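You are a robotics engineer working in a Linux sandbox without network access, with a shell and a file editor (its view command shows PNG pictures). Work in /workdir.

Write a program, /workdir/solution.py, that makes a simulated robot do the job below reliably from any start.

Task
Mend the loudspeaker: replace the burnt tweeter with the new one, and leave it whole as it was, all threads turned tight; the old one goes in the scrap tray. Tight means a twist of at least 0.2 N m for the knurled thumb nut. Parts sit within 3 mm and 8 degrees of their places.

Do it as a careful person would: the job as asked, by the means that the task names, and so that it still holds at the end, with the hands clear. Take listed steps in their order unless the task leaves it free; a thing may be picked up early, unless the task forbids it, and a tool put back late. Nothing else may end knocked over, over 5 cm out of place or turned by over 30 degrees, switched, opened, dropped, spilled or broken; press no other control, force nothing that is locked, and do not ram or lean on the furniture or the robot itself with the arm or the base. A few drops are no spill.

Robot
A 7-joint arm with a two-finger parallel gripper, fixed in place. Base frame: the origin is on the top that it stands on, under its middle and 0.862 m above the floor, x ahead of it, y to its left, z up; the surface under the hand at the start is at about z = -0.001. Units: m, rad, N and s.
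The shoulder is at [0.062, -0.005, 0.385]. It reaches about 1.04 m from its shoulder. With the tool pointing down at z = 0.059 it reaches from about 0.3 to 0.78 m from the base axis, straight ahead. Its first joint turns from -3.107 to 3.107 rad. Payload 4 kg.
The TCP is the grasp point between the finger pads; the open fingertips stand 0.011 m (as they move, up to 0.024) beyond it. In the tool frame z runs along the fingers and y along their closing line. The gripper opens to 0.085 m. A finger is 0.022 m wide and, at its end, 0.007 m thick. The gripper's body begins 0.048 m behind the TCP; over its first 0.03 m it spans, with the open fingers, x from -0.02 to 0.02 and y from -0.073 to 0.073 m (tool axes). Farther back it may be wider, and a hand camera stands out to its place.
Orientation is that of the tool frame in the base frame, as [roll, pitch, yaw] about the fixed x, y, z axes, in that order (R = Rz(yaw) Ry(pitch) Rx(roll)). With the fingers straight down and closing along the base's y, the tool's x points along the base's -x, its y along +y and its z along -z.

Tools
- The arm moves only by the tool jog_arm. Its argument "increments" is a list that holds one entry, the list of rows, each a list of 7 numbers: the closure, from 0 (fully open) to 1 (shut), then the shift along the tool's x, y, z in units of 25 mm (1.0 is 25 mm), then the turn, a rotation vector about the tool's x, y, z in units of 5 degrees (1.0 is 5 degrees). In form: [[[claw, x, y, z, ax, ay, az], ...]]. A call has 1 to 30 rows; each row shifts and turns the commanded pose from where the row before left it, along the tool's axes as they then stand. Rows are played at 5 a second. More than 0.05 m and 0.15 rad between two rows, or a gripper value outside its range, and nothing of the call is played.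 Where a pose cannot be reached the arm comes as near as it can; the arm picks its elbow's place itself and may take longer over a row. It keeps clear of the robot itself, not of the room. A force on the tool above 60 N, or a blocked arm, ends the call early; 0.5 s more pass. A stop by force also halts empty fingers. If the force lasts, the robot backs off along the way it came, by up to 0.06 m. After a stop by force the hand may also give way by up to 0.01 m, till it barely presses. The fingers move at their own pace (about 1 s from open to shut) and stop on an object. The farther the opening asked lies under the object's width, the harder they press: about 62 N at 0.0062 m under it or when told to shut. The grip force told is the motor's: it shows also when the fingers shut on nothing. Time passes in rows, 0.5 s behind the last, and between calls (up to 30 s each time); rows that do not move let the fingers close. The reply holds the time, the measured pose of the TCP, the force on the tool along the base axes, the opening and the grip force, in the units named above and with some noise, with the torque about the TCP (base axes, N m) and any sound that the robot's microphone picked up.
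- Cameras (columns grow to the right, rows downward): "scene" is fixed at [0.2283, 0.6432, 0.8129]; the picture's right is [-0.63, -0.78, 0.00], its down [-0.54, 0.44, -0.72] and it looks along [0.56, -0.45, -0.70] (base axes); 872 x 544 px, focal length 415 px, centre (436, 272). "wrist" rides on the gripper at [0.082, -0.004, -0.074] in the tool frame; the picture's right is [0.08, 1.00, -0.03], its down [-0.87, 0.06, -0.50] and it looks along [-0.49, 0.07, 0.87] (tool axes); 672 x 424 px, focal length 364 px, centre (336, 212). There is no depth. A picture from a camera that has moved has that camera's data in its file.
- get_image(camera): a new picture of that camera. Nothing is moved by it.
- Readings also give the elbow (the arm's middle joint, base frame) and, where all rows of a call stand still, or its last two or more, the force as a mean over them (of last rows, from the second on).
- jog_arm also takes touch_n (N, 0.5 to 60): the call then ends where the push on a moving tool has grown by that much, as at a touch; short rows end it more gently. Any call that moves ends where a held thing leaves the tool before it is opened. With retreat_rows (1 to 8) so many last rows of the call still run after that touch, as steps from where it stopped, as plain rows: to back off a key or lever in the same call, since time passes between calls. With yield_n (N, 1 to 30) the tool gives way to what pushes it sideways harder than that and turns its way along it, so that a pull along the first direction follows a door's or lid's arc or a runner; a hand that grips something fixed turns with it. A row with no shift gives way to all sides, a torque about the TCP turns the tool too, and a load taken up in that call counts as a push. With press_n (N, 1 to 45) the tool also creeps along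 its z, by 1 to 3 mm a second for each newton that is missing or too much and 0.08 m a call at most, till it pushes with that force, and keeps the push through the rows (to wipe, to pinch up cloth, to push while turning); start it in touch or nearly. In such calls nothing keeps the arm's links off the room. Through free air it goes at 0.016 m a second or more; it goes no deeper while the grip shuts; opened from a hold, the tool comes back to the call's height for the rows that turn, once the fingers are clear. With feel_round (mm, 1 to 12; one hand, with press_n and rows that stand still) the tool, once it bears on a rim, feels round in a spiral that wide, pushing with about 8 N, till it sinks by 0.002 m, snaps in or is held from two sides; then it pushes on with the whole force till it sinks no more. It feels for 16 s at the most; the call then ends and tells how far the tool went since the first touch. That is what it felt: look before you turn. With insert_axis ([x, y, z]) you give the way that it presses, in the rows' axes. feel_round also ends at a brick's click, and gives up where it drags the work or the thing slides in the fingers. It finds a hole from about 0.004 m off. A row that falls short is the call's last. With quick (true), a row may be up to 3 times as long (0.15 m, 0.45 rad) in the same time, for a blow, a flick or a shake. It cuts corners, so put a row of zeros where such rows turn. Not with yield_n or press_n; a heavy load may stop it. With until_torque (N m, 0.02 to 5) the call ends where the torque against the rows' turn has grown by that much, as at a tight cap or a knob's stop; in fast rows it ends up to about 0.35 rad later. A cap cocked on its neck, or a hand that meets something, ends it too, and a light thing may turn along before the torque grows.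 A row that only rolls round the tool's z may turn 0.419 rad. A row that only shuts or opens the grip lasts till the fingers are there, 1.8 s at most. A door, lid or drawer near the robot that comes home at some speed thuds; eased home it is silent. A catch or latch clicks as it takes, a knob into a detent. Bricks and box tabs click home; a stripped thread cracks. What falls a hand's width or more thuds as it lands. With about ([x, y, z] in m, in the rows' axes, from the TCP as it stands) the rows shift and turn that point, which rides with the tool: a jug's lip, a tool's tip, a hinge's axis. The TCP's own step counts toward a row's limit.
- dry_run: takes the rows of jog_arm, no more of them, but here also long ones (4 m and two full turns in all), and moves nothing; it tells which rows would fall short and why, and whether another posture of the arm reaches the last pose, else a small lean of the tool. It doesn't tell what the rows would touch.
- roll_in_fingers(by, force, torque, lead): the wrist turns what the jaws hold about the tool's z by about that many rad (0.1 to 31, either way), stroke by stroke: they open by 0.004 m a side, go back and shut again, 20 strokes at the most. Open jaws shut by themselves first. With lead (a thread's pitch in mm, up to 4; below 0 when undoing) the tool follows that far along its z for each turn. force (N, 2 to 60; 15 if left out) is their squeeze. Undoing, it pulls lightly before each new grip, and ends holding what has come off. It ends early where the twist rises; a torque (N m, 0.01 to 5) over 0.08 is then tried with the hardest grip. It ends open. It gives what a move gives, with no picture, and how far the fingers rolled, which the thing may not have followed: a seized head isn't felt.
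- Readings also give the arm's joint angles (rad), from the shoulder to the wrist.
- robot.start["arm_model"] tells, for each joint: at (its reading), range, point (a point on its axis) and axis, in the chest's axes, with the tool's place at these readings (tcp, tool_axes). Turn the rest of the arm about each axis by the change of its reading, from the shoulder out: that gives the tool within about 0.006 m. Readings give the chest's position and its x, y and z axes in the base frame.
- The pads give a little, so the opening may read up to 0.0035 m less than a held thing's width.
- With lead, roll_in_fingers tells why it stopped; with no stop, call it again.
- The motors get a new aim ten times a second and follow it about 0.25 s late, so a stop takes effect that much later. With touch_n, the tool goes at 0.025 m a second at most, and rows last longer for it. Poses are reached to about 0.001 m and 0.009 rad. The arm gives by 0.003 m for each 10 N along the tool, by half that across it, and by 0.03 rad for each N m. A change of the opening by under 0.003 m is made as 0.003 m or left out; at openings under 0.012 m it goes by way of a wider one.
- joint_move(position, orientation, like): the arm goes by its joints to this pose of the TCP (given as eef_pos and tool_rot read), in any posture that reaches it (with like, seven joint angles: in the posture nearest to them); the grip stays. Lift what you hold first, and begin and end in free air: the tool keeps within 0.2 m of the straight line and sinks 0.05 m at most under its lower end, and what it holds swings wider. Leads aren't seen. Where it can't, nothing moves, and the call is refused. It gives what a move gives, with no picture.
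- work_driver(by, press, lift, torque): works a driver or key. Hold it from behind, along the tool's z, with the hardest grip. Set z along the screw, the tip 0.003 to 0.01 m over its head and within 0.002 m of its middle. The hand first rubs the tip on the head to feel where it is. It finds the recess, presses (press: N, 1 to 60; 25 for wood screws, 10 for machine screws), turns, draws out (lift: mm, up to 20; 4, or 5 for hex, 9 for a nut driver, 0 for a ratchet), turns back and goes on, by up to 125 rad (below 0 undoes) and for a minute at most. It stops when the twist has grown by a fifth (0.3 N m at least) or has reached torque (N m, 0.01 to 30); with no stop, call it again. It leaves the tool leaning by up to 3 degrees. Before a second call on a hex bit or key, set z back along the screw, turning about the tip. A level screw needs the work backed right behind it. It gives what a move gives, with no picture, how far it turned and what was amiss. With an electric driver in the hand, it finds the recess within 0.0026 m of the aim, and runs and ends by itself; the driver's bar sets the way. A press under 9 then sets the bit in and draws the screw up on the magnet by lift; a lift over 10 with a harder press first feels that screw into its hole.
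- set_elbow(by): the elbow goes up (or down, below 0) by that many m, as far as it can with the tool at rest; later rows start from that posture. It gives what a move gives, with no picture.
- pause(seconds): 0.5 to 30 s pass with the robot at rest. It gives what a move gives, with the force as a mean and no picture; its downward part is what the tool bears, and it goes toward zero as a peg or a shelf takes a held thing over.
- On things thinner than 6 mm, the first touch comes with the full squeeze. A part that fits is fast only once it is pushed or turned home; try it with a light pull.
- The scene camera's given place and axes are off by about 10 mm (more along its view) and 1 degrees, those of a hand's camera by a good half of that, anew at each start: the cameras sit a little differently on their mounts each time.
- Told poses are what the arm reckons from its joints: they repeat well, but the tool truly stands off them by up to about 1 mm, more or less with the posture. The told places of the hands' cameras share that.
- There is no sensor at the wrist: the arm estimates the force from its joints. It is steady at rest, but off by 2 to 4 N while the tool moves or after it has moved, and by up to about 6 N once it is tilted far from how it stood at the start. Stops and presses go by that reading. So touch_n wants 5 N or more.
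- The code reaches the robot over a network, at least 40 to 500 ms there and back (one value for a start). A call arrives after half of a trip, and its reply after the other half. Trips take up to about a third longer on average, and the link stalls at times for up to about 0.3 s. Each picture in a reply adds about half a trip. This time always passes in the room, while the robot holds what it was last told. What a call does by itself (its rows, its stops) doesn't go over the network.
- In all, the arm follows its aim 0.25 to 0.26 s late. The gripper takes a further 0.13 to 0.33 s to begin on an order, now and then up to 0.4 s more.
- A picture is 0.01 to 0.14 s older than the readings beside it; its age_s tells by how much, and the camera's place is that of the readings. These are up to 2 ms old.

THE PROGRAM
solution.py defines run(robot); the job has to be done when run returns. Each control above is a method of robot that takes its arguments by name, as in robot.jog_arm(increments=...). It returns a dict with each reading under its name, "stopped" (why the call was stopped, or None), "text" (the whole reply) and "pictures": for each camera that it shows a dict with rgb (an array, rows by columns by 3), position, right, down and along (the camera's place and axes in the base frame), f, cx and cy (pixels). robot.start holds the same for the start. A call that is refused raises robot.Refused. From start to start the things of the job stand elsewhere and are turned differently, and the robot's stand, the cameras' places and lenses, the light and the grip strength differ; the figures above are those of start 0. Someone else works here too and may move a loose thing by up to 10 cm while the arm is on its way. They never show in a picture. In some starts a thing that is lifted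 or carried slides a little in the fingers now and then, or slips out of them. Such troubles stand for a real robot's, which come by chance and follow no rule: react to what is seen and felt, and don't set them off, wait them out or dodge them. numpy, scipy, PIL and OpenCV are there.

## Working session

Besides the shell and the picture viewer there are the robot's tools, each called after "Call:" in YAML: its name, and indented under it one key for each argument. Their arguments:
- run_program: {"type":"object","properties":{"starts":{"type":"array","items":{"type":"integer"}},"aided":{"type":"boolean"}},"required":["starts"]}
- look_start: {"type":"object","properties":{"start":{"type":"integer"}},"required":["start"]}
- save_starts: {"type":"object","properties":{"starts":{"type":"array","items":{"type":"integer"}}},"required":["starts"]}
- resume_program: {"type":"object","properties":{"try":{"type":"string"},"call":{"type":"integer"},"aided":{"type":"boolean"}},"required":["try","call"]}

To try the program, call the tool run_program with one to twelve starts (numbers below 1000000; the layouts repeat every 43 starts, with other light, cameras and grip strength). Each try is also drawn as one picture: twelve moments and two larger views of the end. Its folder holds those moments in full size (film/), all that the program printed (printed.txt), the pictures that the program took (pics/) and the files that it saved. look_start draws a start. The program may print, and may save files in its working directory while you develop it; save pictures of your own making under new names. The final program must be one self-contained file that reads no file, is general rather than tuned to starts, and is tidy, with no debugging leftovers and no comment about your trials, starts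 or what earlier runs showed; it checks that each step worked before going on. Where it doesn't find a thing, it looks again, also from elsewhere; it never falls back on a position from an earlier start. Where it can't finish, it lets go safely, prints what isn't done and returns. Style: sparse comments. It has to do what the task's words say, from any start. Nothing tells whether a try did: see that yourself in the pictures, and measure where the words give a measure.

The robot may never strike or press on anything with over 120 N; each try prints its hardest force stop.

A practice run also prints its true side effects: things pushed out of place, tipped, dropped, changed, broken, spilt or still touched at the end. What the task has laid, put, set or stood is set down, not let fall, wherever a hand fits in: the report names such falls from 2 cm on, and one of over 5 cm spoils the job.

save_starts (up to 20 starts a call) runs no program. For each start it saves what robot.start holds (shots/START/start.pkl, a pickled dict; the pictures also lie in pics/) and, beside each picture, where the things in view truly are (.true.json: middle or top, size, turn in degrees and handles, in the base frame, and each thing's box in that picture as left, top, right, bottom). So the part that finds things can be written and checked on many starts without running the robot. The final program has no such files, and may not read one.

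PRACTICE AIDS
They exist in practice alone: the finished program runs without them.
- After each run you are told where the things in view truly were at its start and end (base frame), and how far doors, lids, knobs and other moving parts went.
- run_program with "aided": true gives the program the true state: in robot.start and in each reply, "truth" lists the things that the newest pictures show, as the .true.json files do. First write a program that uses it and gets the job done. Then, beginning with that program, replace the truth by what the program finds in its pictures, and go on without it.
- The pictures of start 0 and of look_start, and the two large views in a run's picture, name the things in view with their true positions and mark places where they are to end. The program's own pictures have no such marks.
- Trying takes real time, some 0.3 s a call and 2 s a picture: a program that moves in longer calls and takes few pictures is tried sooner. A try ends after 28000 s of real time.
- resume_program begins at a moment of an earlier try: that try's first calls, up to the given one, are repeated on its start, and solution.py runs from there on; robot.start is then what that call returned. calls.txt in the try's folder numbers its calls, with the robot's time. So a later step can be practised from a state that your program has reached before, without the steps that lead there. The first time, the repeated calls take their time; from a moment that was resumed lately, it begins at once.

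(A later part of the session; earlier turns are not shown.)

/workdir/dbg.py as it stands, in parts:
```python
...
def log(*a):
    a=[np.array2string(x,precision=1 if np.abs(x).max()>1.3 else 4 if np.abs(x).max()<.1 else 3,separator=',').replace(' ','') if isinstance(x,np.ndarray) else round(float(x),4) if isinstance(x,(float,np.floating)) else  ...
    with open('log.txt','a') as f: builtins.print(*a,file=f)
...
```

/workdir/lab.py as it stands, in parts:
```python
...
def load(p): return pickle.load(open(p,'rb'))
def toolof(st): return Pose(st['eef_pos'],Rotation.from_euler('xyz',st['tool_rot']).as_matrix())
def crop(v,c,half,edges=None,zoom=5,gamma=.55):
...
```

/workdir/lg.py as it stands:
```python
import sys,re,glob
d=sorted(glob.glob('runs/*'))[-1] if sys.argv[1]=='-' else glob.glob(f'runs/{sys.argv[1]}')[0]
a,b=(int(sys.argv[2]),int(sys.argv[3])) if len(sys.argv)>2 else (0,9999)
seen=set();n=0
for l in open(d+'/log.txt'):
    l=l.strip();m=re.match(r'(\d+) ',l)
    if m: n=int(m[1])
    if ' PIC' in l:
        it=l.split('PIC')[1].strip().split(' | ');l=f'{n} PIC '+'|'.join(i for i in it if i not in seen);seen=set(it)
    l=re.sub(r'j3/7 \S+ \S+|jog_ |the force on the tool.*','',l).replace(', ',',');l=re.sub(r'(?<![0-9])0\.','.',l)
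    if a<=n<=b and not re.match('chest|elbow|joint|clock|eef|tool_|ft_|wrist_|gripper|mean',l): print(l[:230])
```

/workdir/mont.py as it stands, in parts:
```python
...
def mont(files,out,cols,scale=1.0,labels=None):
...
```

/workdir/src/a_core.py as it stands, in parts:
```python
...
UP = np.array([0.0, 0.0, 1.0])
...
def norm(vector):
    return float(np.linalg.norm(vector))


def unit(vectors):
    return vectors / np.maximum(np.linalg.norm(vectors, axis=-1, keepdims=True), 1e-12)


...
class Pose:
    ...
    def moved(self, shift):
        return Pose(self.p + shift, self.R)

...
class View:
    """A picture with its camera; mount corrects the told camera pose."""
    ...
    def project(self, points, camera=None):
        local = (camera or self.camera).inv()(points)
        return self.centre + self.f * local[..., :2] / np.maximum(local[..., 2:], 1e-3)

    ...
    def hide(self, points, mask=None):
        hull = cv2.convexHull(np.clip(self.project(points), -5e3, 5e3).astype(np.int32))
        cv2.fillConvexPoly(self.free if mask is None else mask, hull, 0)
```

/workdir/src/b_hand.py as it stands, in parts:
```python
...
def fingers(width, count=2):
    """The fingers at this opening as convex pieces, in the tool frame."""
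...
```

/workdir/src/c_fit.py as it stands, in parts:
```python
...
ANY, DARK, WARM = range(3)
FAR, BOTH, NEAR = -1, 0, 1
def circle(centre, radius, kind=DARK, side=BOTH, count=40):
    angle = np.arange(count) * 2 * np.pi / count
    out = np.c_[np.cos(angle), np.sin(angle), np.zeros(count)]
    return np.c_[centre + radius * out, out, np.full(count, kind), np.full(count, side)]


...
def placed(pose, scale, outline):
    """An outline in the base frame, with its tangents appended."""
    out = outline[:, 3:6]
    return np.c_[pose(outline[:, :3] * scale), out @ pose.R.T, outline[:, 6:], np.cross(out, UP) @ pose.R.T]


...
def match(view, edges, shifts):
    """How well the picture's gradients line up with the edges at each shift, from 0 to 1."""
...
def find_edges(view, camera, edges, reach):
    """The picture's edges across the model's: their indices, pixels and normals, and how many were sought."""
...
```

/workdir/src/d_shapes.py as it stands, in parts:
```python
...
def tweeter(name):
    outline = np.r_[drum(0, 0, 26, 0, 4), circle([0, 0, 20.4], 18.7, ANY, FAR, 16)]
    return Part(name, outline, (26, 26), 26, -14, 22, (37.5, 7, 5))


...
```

```bash
cd /workdir && cat lab.py mont.py; grep -B1 -E '^(track|inhand) (new|burnt) tweeter' runs/016_start0/log.txt runs/016_start5/log.txt -h | grep -v '^--' | cut -c1-28 | paste - - | head -50
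```

```text
import pickle,json,glob,sys
for f in sorted(glob.glob('/workdir/src/*.py')): exec(open(f).read())
np.set_printoptions(precision=4,suppress=True,linewidth=200)
from mont import mont
def load(p): return pickle.load(open(p,'rb'))
def toolof(st): return Pose(st['eef_pos'],Rotation.from_euler('xyz',st['tool_rot']).as_matrix())
def crop(v,c,half,edges=None,zoom=5,gamma=.55):
    u=v.project(np.array(c));x0,y0=int(u[0]-half),int(u[1]-half)
    im=(255*(v.rgb/255)**gamma).astype(np.uint8)[...,::-1]
    M=np.array([[zoom,0,-x0*zoom],[0,zoom,-y0*zoom]],float)
    im=cv2.warpAffine(im,M,(int(2*half*zoom),)*2,flags=cv2.INTER_CUBIC)
    if edges is not None:
        ok=edges[:,7]*np.sum((v.camera.p-edges[:,:3])*edges[:,3:6],1)>=0
        for p in v.project(edges[ok,:3]): cv2.circle(im,(int(round((p[0]-x0)*zoom)),int(round((p[1]-y0)*zoom))),1,(0,255,0),-1)
    return im
import sys,cv2,numpy as np
def mont(files,out,cols,scale=1.0,labels=None):
    ims=[]
    for i,f in enumerate(files):
        im=cv2.imread(f) if isinstance(f,str) else f
        im=cv2.resize(im,None,fx=scale,fy=scale,interpolation=cv2.INTER_AREA if scale<1 else cv2.INTER_CUBIC)
        if labels: cv2.putText(im,str(labels[i]),(4,18),0,0.6,(0,255,255),2)
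        ims.append(im)
    h=max(i.shape[0] for i in ims);w=max(i.shape[1] for i in ims)
    rows=(len(ims)+cols-1)//cols
    M=np.zeros((rows*h,cols*w,3),np.uint8)
    for k,im in enumerate(ims):
        M[k//cols*h:k//cols*h+im.shape[0],k%cols*w:k%cols*w+im.shape[1]]=im
    cv2.imwrite(out,M)
22 PIC books [0.596, 0.007, 	track new tweeter moved [-0.
172 PIC books [0.596, 0.007,	track burnt tweeter moved [-
178 PIC books [0.596, 0.007,	inhand burnt tweeter [0.6,-0
182 PIC books [0.596, 0.007,	inhand burnt tweeter [-1.2,-
187 PIC books [0.596, 0.007,	track burnt tweeter moved [0
189 PIC books [0.596, 0.007,	track new tweeter moved [7.5
197 PIC books [0.596, 0.007,	track new tweeter moved [1.1
199 PIC books [0.596, 0.007,	track new tweeter moved [0.0
205 PIC books [0.596, 0.007,	inhand new tweeter [0.192,-0
207 PIC books [0.596, 0.007,	inhand new tweeter [0.063,-0
217 PIC books [0.596, 0.007,	inhand new tweeter [-0.695,-
223 PIC books [0.596, 0.007,	inhand new tweeter [-0.095,-
232 PIC books [0.596, 0.007,	track new tweeter moved [0.1
22 PIC books [0.394, 0.526, 	track new tweeter moved [-1.
173 PIC books [0.393, 0.526,	track burnt tweeter moved [0
182 PIC books [0.393, 0.526,	track burnt tweeter moved [0
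191 PIC books [0.393, 0.526,	track burnt tweeter moved [-
197 PIC books [0.393, 0.526,	inhand burnt tweeter [-0.4,-
201 PIC books [0.393, 0.526,	inhand burnt tweeter [0.085,
206 PIC books [0.393, 0.526,	track burnt tweeter moved [0
208 PIC books [0.393, 0.526,	track new tweeter moved [1.2
214 PIC books [0.393, 0.526,	inhand new tweeter [-0.195,-
216 PIC books [0.393, 0.526,	inhand new tweeter [-0.7,0.2
221 PIC books [0.393, 0.526,	track new tweeter moved [0.7
225 PIC books [0.393, 0.526,	track new tweeter moved [0.6
231 PIC books [0.393, 0.526,	inhand new tweeter [-1.6,-0.
233 PIC books [0.393, 0.526,	inhand new tweeter [-1.3,-0.
238 PIC books [0.393, 0.526,	track new tweeter moved [0.0
```

```bash
cd /workdir && cat >> lab.py <<'E'
def pic(run,n):
    d=load(f'runs/{run}/p{n:03d}.pkl');j=d['job'];v=View(d['pictures']['wrist'],Pose(*j['mount']))
    v.tool=toolof(d['state']);v.width=d['state']['gripper_width']
    for piece in fingers(v.width): v.hide(v.tool(piece))
    v.d=d;v.job=j;v.scale=j['scale'];return v
def tr(v,k): return [t for t in v.d['truth'] if k in t['name']]
E
python3 - <<'E'
from lab import *
ims=[];L=[]
for r,n,k in [('016_start0',22,'new t'),('016_start0',172,'burnt'),('016_start0',178,'burnt'),('016_start0',187,'burnt'),('016_start0',199,'new t'),('016_start0',205,'new t'),('016_start5',214,'new t'),('016_start5',221,'new t'),('016_start5',22,'new t')]:
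    v=pic(r,n);t=tr(v,k)[0];c=np.array(t['centre']);print(t['size'],v.scale)
    half=v.f*0.036/norm(v.camera.p-c)
    e=placed(Pose(c-UP*4*v.scale[2]),v.scale,tweeter('').outline)
    ims.append(crop(v,c,half,e,200/half));L.append(n)
mont(ims,'v.png',3,labels=L)
E
```

```text
[0.052, 0.052, 0.036] [0.001 0.001 0.001]
[0.052, 0.052, 0.036] [0.001 0.001 0.001]
[0.052, 0.052, 0.036] [0.001 0.001 0.001]
[0.052, 0.052, 0.036] [0.001 0.001 0.001]
[0.052, 0.052, 0.036] [0.001 0.001 0.001]
[0.052, 0.052, 0.036] [0.001 0.001 0.001]
[0.047, 0.047, 0.036] [0.0009 0.0009 0.001 ]
[0.047, 0.047, 0.036] [0.0009 0.0009 0.001 ]
[0.047, 0.047, 0.036] [0.0009 0.0009 0.001 ]
```

View /workdir/v.png

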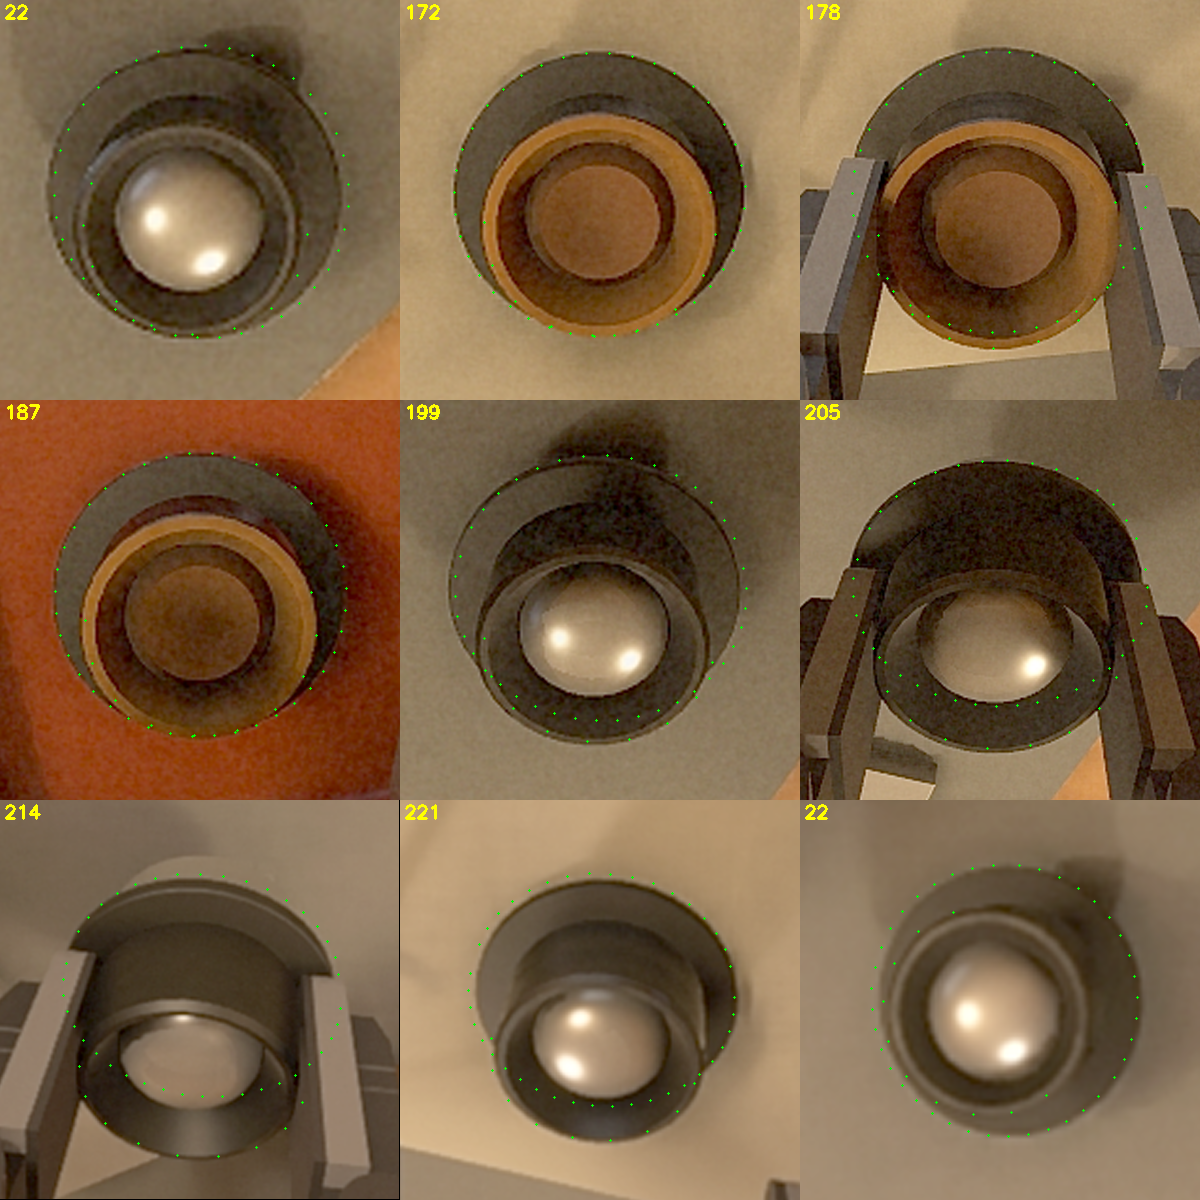

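```bash
cd /workdir && cat > t4.py <<'E'
from lab import *
import os,re
def cases(runs,pat):
    out=[]
    for r in runs:
        n=0
        for l in open(f'runs/{r}/log.txt'):
            m=re.match(r'(\d+) PIC',l)
            if m:n=int(m[1])
            if re.match(pat,l): out.append((r,n))
    return out
if __name__=='__main__':
  for name in('new','burnt'):
    V=[]
    for r,n in cases(['016_start0','016_start5','016_start23','016_start28'],f'(track|inhand) {name}')[:200]:
        v=pic(r,n);t=tr(v,name+' t')
        if not t or t[0].get('tilt') or sum(1 for a in V if a[3]==r)>7: continue
        c=np.array(t[0]['centre']);u=v.project(c)
        if norm(v.camera.p-c)>.26 or not(60<u[0]<600 and 60<u[1]<360): continue
        sc=v.scale.copy()
        V.append((v,Pose(c-UP*4*sc[2]),sc,r))
    P0=np.array([26,0,18.7,20.4,12,14,17.3,20.4])
    def outl(P):
        d=circle([0,0,P[5]],P[4],DARK if name=='new' else ANY);d[:,3:6]*=-1
        return [circle([0,0,P[1]],P[0],ANY,NEAR),circle([0,0,P[3]],P[2],ANY,FAR),circle([0,0,P[3]],P[2],ANY,NEAR),d,circle([0,0,P[7]],P[6],ANY)]
    P=P0.copy();X=np.zeros((len(V),3))
    for reach in (6,4,3,2,2):
        F=[find_edges(v,v.camera,placed(p.moved(x),sc,np.concatenate(outl(P))),reach) for (v,p,sc,_),x in zip(V,X)]
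        def res(z,split=False):
            P=z[:8];X=z[8:].reshape(-1,3)/1000;o=np.concatenate(outl(P))
            R=[np.sum((v.project(placed(p.moved(x),sc,o)[i,:3])-px)*nr,1) for (v,p,sc,_),x,(i,px,nr,_) in zip(V,X,F)]
            return R if split else np.r_[np.concatenate(R),z[8:]*1.5,(P-P0)/2]
        z=least_squares(res,np.r_[P,X.ravel()*1000],loss='cauchy',f_scale=.7).x;P=z[:8];X=z[8:].reshape(-1,3)/1000
    print(name,len(V),P.round(2))
    for (v,p,sc,r),x,f,R in zip(V,X,F,res(z,True)):
        print(r,(x*1000).round(1),'inc %2.0f'%np.degrees(np.arccos(unit(v.camera.p-p.p)[2])),[int(np.sum((f[0]//40==k)&(abs(R)<1.2))) for k in range(5)])
E
python3 t4.py
```

```text
new 24 [25.88  1.73 18.95 21.25 11.49 17.33 18.95 21.25]
016_start0 [ 0.4  2.5 -2.6] inc 17 [9, 19, 17, 29, 36]
016_start0 [ 0.6  0.4 -0. ] inc 38 [17, 8, 17, 9, 25]
016_start0 [ 0.3  1.2 -0.3] inc 15 [8, 17, 15, 33, 32]
016_start0 [1.3 0.  0.4] inc 28 [15, 23, 15, 35, 39]
016_start0 [ 1.2 -0.2  0.2] inc 37 [15, 14, 11, 33, 25]
016_start0 [1.  0.1 0.1] inc 37 [14, 15, 11, 33, 26]
016_start0 [0.6 0.7 0.5] inc 37 [14, 15, 12, 32, 27]
016_start0 [0.9 0.  0.6] inc 37 [14, 14, 12, 35, 26]
016_start5 [-0.5 -0.5  0.1] inc 12 [12, 14, 16, 32, 30]
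016_start5 [-0.1 -0.2 -1.1] inc 35 [17, 22, 17, 31, 39]
016_start5 [ 0.3 -0.6 -0.9] inc 45 [16, 13, 11, 33, 24]
016_start5 [-0.3 -0.7 -0.7] inc 44 [15, 15, 11, 37, 26]
016_start5 [ 0.1 -1.1 -1.8] inc 34 [17, 22, 15, 31, 37]
016_start5 [-0.  -1.4 -1.7] inc 30 [17, 22, 15, 36, 37]
016_start5 [-0.3 -0.9 -0.9] inc 39 [14, 15, 10, 27, 25]
016_start5 [ 0.  -0.1 -0.5] inc 39 [16, 14, 11, 27, 25]
016_start28 [-0.  -0.1  1.2] inc 14 [8, 19, 11, 35, 29]
016_start28 [-0.4 -0.2  0. ] inc 14 [9, 16, 14, 39, 30]
016_start28 [-0.2 -0.7 -0.1] inc 15 [10, 19, 11, 39, 31]
016_start28 [-0.3 -0.4  0.8] inc 13 [9, 19, 9, 37, 29]
016_start28 [-0.2 -0.5  0.5] inc 14 [6, 20, 10, 38, 29]
016_start28 [-0.2 -0.4 -0.3] inc 15 [11, 21, 12, 38, 33]
016_start28 [-0.3 -0.5  0.3] inc 13 [8, 20, 10, 36, 30]
016_start28 [-0.2 -0.5  0.2] inc 14 [11, 19, 9, 38, 28]
burnt 18 [25.68  1.18 18.71 21.99 12.52 15.63 18.71 21.99]
016_start0 [-0.3 -0.1 -6.7] inc 16 [11, 15, 14, 30, 29]
016_start0 [1.2 0.4 0.4] inc 21 [12, 13, 13, 28, 26]
016_start0 [-0.9  0.2 -3.7] inc 21 [11, 10, 13, 28, 23]
016_start0 [0.5 0.4 0.7] inc 15 [12, 26, 14, 31, 40]
016_start5 [-0.1 -0.7 -0. ] inc  9 [8, 28, 12, 39, 40]
016_start5 [ 0.5 -0.4  0.2] inc  8 [8, 28, 12, 37, 40]
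016_start5 [ 0.2  0.  -0. ] inc  9 [9, 28, 12, 39, 40]
016_start5 [0.2 0.  0. ] inc 11 [8, 13, 12, 40, 25]
016_start5 [-0.6 -0.2 -7.7] inc 11 [8, 14, 12, 30, 26]
016_start5 [  0.3  -1.2 -10.3] inc  8 [7, 16, 11, 27, 27]
016_start23 [ 0.9 -0.5 -2.1] inc 26 [16, 21, 16, 34, 37]
016_start23 [ 0.7 -0.9 -1.9] inc 34 [15, 15, 10, 29, 25]
016_start23 [ 2.5 -2.7 -8.4] inc 26 [9, 14, 16, 25, 30]
016_start23 [ 2.8 -3.1 -9. ] inc 27 [11, 13, 15, 26, 28]
016_start23 [ 0.7 -1.   0.2] inc 13 [14, 25, 15, 35, 40]
016_start23 [ 2.4 -3.3 -8.3] inc 27 [10, 13, 15, 27, 29]
016_start23 [ 0.7 -0.9  0. ] inc 12 [13, 25, 15, 38, 40]
016_start23 [ 2.5 -3.1 -8.4] inc 27 [9, 14, 15, 26, 29]
```

```bash
cd /workdir && python3 lg.py 016_start0 1 200 | grep -B2 -E 'PIC.*new t' | cut -c1-150 | tail -12;  python3 lg.py 016_start0 186 189 | cut -c1-150; grep -h "left the tool" runs/*/log.txt | grep -E '^[0-9]' | cut -c1-175; grep -l "left the tool" runs/*/log.txt
```

```text
1 .8 1  [.5339,-.1039,.3907] F [.6,.0,-1.0] Tz -.22 w .0853 .1 
2 PIC books [.596,.007,.075] -172 0|new t [.356,.046,.026] -67 0|tweet [.528,-.003,.126] -172 0|knurl [.521,.045,.137] -22 0|knurl [.535,-.052,.137] -
--
grips new tweeter [.01,.11,.11,.22,.21,.32,.31,.42,.41,.52,.52,.62]
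188 356.6 20  [.3551,.0481,.096] F [1.7,-.9,.2] Tz .0 w .0595 .1 
189 PIC new t [.377,-.008,.026] -65 0|scrap [.849,.001,.012] -75
186 351.4 5  [.8412,.0007,.1023] F [1.0,-1.8,-.2] Tz -.21 w .0515 .1 
187 PIC burnt [.849,.001,.03] -171 0
track burnt tweeter moved [.099,.4,.011] .0 q .55 .86 ERR .0 .4 .5
STEP fitting the new tweeter
grips new tweeter [.01,.11,.11,.22,.21,.32,.31,.42,.41,.52,.52,.62]
188 356.6 20  [.3551,.0481,.096] F [1.7,-.9,.2] Tz .0 w .0595 .1 
189 PIC new t [.377,-.008,.026] -65 0|scrap [.849,.001,.012] -75
track new tweeter moved [7.5,-2.4,.] -.0 q .07 .10 ERR -12.8 52.4 .5
187 301.5 jog_ 9 touch=15 [0.5187, -0.0007, 0.1743] F [2.2, -1.5, -2.6] Tz -0.21 w 0.0109 1.0 j3/7 -0.016 -0.609 stopped in row 6: the held thing left the tool; the commanded 
11 306.3 jog_ 2  [0.5207, -0.0017, 0.1663] F [0.4, 0.0, 1.6] Tz -0.1 w 0.0 27.9 j3/7 0.026 -0.62 stopped in row 2: the held thing left the tool; the commanded pose is  {'stopp
15 445.8 jog_ 13 until=0.5 [0.5239, 0.0425, 0.1663] F [1.3, -1.3, -1.3] Tz -0.1 w 0.0 49.7 j3/7 1.187 -1.684 stopped in row 13: the held thing left the tool; the commanded pos
19 454.0 jog_ 1  [0.5221, 0.0476, 0.1659] F [-0.11, -1.92, 1.01] Tz -0.01 w 0.0 49.0 j3/7 -1.124 1.702 stopped in row 1: the held thing left the tool; the commanded pose is  {
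25 471.5 jog_ 13 until=0.5 [0.5234, 0.0464, 0.1659] F [0.3, -1.5, -1.3] Tz -0.05 w 0.0 49.6 j3/7 0.616 -1.367 stopped in row 12: the held thing left the tool; the commanded po
30 485.1 jog_ 13 until=0.5 [0.5238, 0.0469, 0.1661] F [2.3, -3.1, -1.1] Tz -0.07 w 0.0 49.3 j3/7 1.185 -1.688 stopped in row 13: the held thing left the tool; the commanded po
93 651.6 jog_ 30 until=0.35 [0.5353, -0.0514, 0.1669] F [1.2, -0.2, 0.2] Tz 0.08 w 0.0 50.2 j3/7 -0.817 -0.433 stopped in row 30: the held thing left the tool; the commanded p
178 384.9 jog_ 7 touch=12 [0.3449, 0.4729, 0.1626] F [0.2, 0.5, 0.6] Tz -0.39 w 0.0 15.3 j3/7 0.051 -0.894 stopped in row 6: the held thing left the tool; the commanded pose i
187 400.4 jog_ 7 touch=12 [0.3442, 0.473, 0.1698] F [0.2, -0.2, -2.3] Tz -0.27 w 0.0 18.0 j3/7 0.03 -0.878 stopped in row 7: the held thing left the tool; the commanded pose i
runs/008_start0/log.txt
runs/009_start0/log.txt
runs/010_start0/log.txt
runs/016_start5/log.txt
```

```bash
cd /workdir && grep -h " roll" runs/*/log.txt | cut -c1-420 | head -20; grep -l " roll" runs/*/log.txt; ls; grep -h "^twist" runs/*/log.txt | cut -c1-200
```

```text
91 423.2 roll  by=31 lead=0.8 torqu=0.35 [0.5238, 0.0463, 0.1724] F [2.5, -0.25, 0.78] Tz -0.18 w 0.0 49.7 j3/7 -0.194 -0.435 the grip shut on nothing {'fingers rolled': 5.411, 'strokes': 2}
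fingers rolled: 5.411
115 683.2 roll  by=3 lead=0.8 torqu=0.3 [0.5215, 0.0463, 0.1592] F [1.18, -0.83, -1.35] Tz -0.08 w 0.0127 0.0 j3/7 0.244 -1.78  {'fingers rolled': 3.002, 'strokes': 2}
fingers rolled: 3.002
117 701.3 roll  by=3 lead=0.8 torqu=0.5 [0.5218, 0.0467, 0.1596] F [0.76, 0.19, -1.17] Tz -0.12 w 0.0127 0.1 j3/7 0.602 -2.402  {'fingers rolled': 3.002, 'strokes': 3}
fingers rolled: 3.002
119 725.8 roll  by=3 lead=0.8 torqu=0.8 [0.5222, 0.047, 0.1588] F [0.44, 0.02, 0.3] Tz -0.16 w 0.0127 0.0 j3/7 0.606 -2.262  {'fingers rolled': 3.002, 'strokes': 3}
fingers rolled: 3.002
58 182.5 roll  by=3 lead=0.8 torqu=0.3 [0.5365, -0.0521, 0.169] F [0.4, -0.47, 0.65] Tz -0.11 w 0.0 49.4 j3/7 0.469 1.878 the jaws are shut, and hold nothing {'fingers rolled': 0.0, 'strokes': 0}
60 184.8 roll  by=3 lead=0.8 torqu=0.5 [0.5366, -0.0521, 0.169] F [-0.1, -0.44, -0.41] Tz -0.11 w 0.0 49.9 j3/7 0.469 1.878 the jaws are shut, and hold nothing {'fingers rolled': 0.0, 'strokes': 0}
62 187.1 roll  by=3 lead=0.8 torqu=0.8 [0.5366, -0.0521, 0.169] F [-0.03, -0.41, -0.4] Tz -0.11 w 0.0 49.7 j3/7 0.469 1.878 the jaws are shut, and hold nothing {'fingers rolled': 0.0, 'strokes': 0}
38 69.0 roll  by=3 lead=0.8 torqu=0.3 [0.5613, -0.2194, 0.1507] F [-1.29, -0.52, 0.77] Tz -0.01 w 0.0392 0.0 j3/7 0.302 -1.278  {'fingers rolled': 3.002, 'strokes': 2}
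40 88.6 roll  by=3 lead=0.8 torqu=0.5 [0.5613, -0.2196, 0.1502] F [-1.53, -0.45, 0.49] Tz 0.0 w 0.0392 0.0 j3/7 0.559 -2.0  {'fingers rolled': 3.002, 'strokes': 3}
42 138.7 roll  by=3 lead=0.8 torqu=0.8 [0.5612, -0.2197, 0.1497] F [-0.87, -0.05, 0.1] Tz -0.04 w 0.0392 0.0 j3/7 0.332 -1.131  {'fingers rolled': 3.002, 'strokes': 5}
38 70.1 roll  by=3 lead=0.8 torqu=0.3 [0.5628, -0.1708, 0.1378] F [0.15, 0.25, 3.27] Tz -0.08 w 0.0347 0.1 j3/7 0.34 -1.227  {'fingers rolled': 3.002, 'strokes': 2}
40 89.2 roll  by=3 lead=0.8 torqu=0.5 [0.5627, -0.1712, 0.1373] F [-0.91, 0.31, 2.93] Tz 0.06 w 0.0339 0.1 j3/7 0.59 -1.951  {'fingers rolled': 3.002, 'strokes': 3}
42 107.8 roll  by=3 lead=0.8 torqu=0.8 [0.5622, -0.1715, 0.1369] F [0.38, 0.61, 1.65] Tz 0.0 w 0.0351 0.1 j3/7 0.813 -2.714  {'fingers rolled': 3.002, 'strokes': 2}
60 144.3 roll  by=1.5 lead=0.8 torqu=0.3 [0.5355, -0.0527, 0.1582] F [-0.18, -0.45, -0.57] Tz -0.17 w 0.0387 0.1 j3/7 -0.401 0.159  {'fingers rolled': 1.501, 'strokes': 2}
62 152.2 roll  by=1.5 lead=0.8 torqu=0.5 [0.5356, -0.0509, 0.1582] F [2.35, -1.16, 0.17] Tz -0.15 w 0.0387 0.1 j3/7 0.106 -0.909  {'fingers rolled': 1.501, 'strokes': 2}
64 160.1 roll  by=1.5 lead=0.8 torqu=0.8 [0.5367, -0.0513, 0.158] F [0.46, -0.87, -0.38] Tz -0.15 w 0.0387 0.0 j3/7 0.579 -2.018  {'fingers rolled': 1.501, 'strokes': 2}
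runs/009_start0/log.txt
runs/010_start0/log.txt
runs/011_start0/log.txt
runs/011_start1/log.txt
runs/011_start2/log.txt
runs/012_start0/log.txt
runs/012_start2/log.txt
runs/013_start1/log.txt
runs/013_start2/log.txt
base.py
dbg.py
exp1.py
exp2.py
exp3.py
exp4.py
exp5.py
kin.py
lab.py
last.py
lg.py
meas.py
mont.py
pics
runs
shots
solution.py
src
start0
summ.py
t1.py
t2.py
t3.py
t4.py
v.png
view
twist 1 41.3572 [0.06,0.3,0.23,0.22,0.25,0.29,0.24,0.33,0.35,0.32,0.3,0.21,0.12,0.21,0.24,0.25,0.14,0.12,0.11,0.18] [-0.17,-0.16,-0.17,-0.2] 0.3
twist 0 37.2793 [0.15,0.08,0.21,0.23,0.17,0.16,0.21,0.28,0.28,0.23,0.32,0.29,0.43,0.39,0.31,0.34,0.3,0.4,0.31,0.48] [0.,-0.04,-0.03,-0.08] 0.39
twist 1 46.0517 [0.15,0.18,0.24,0.19] [-0.46,-0.16,-0.11,-0.01] 0.32
```

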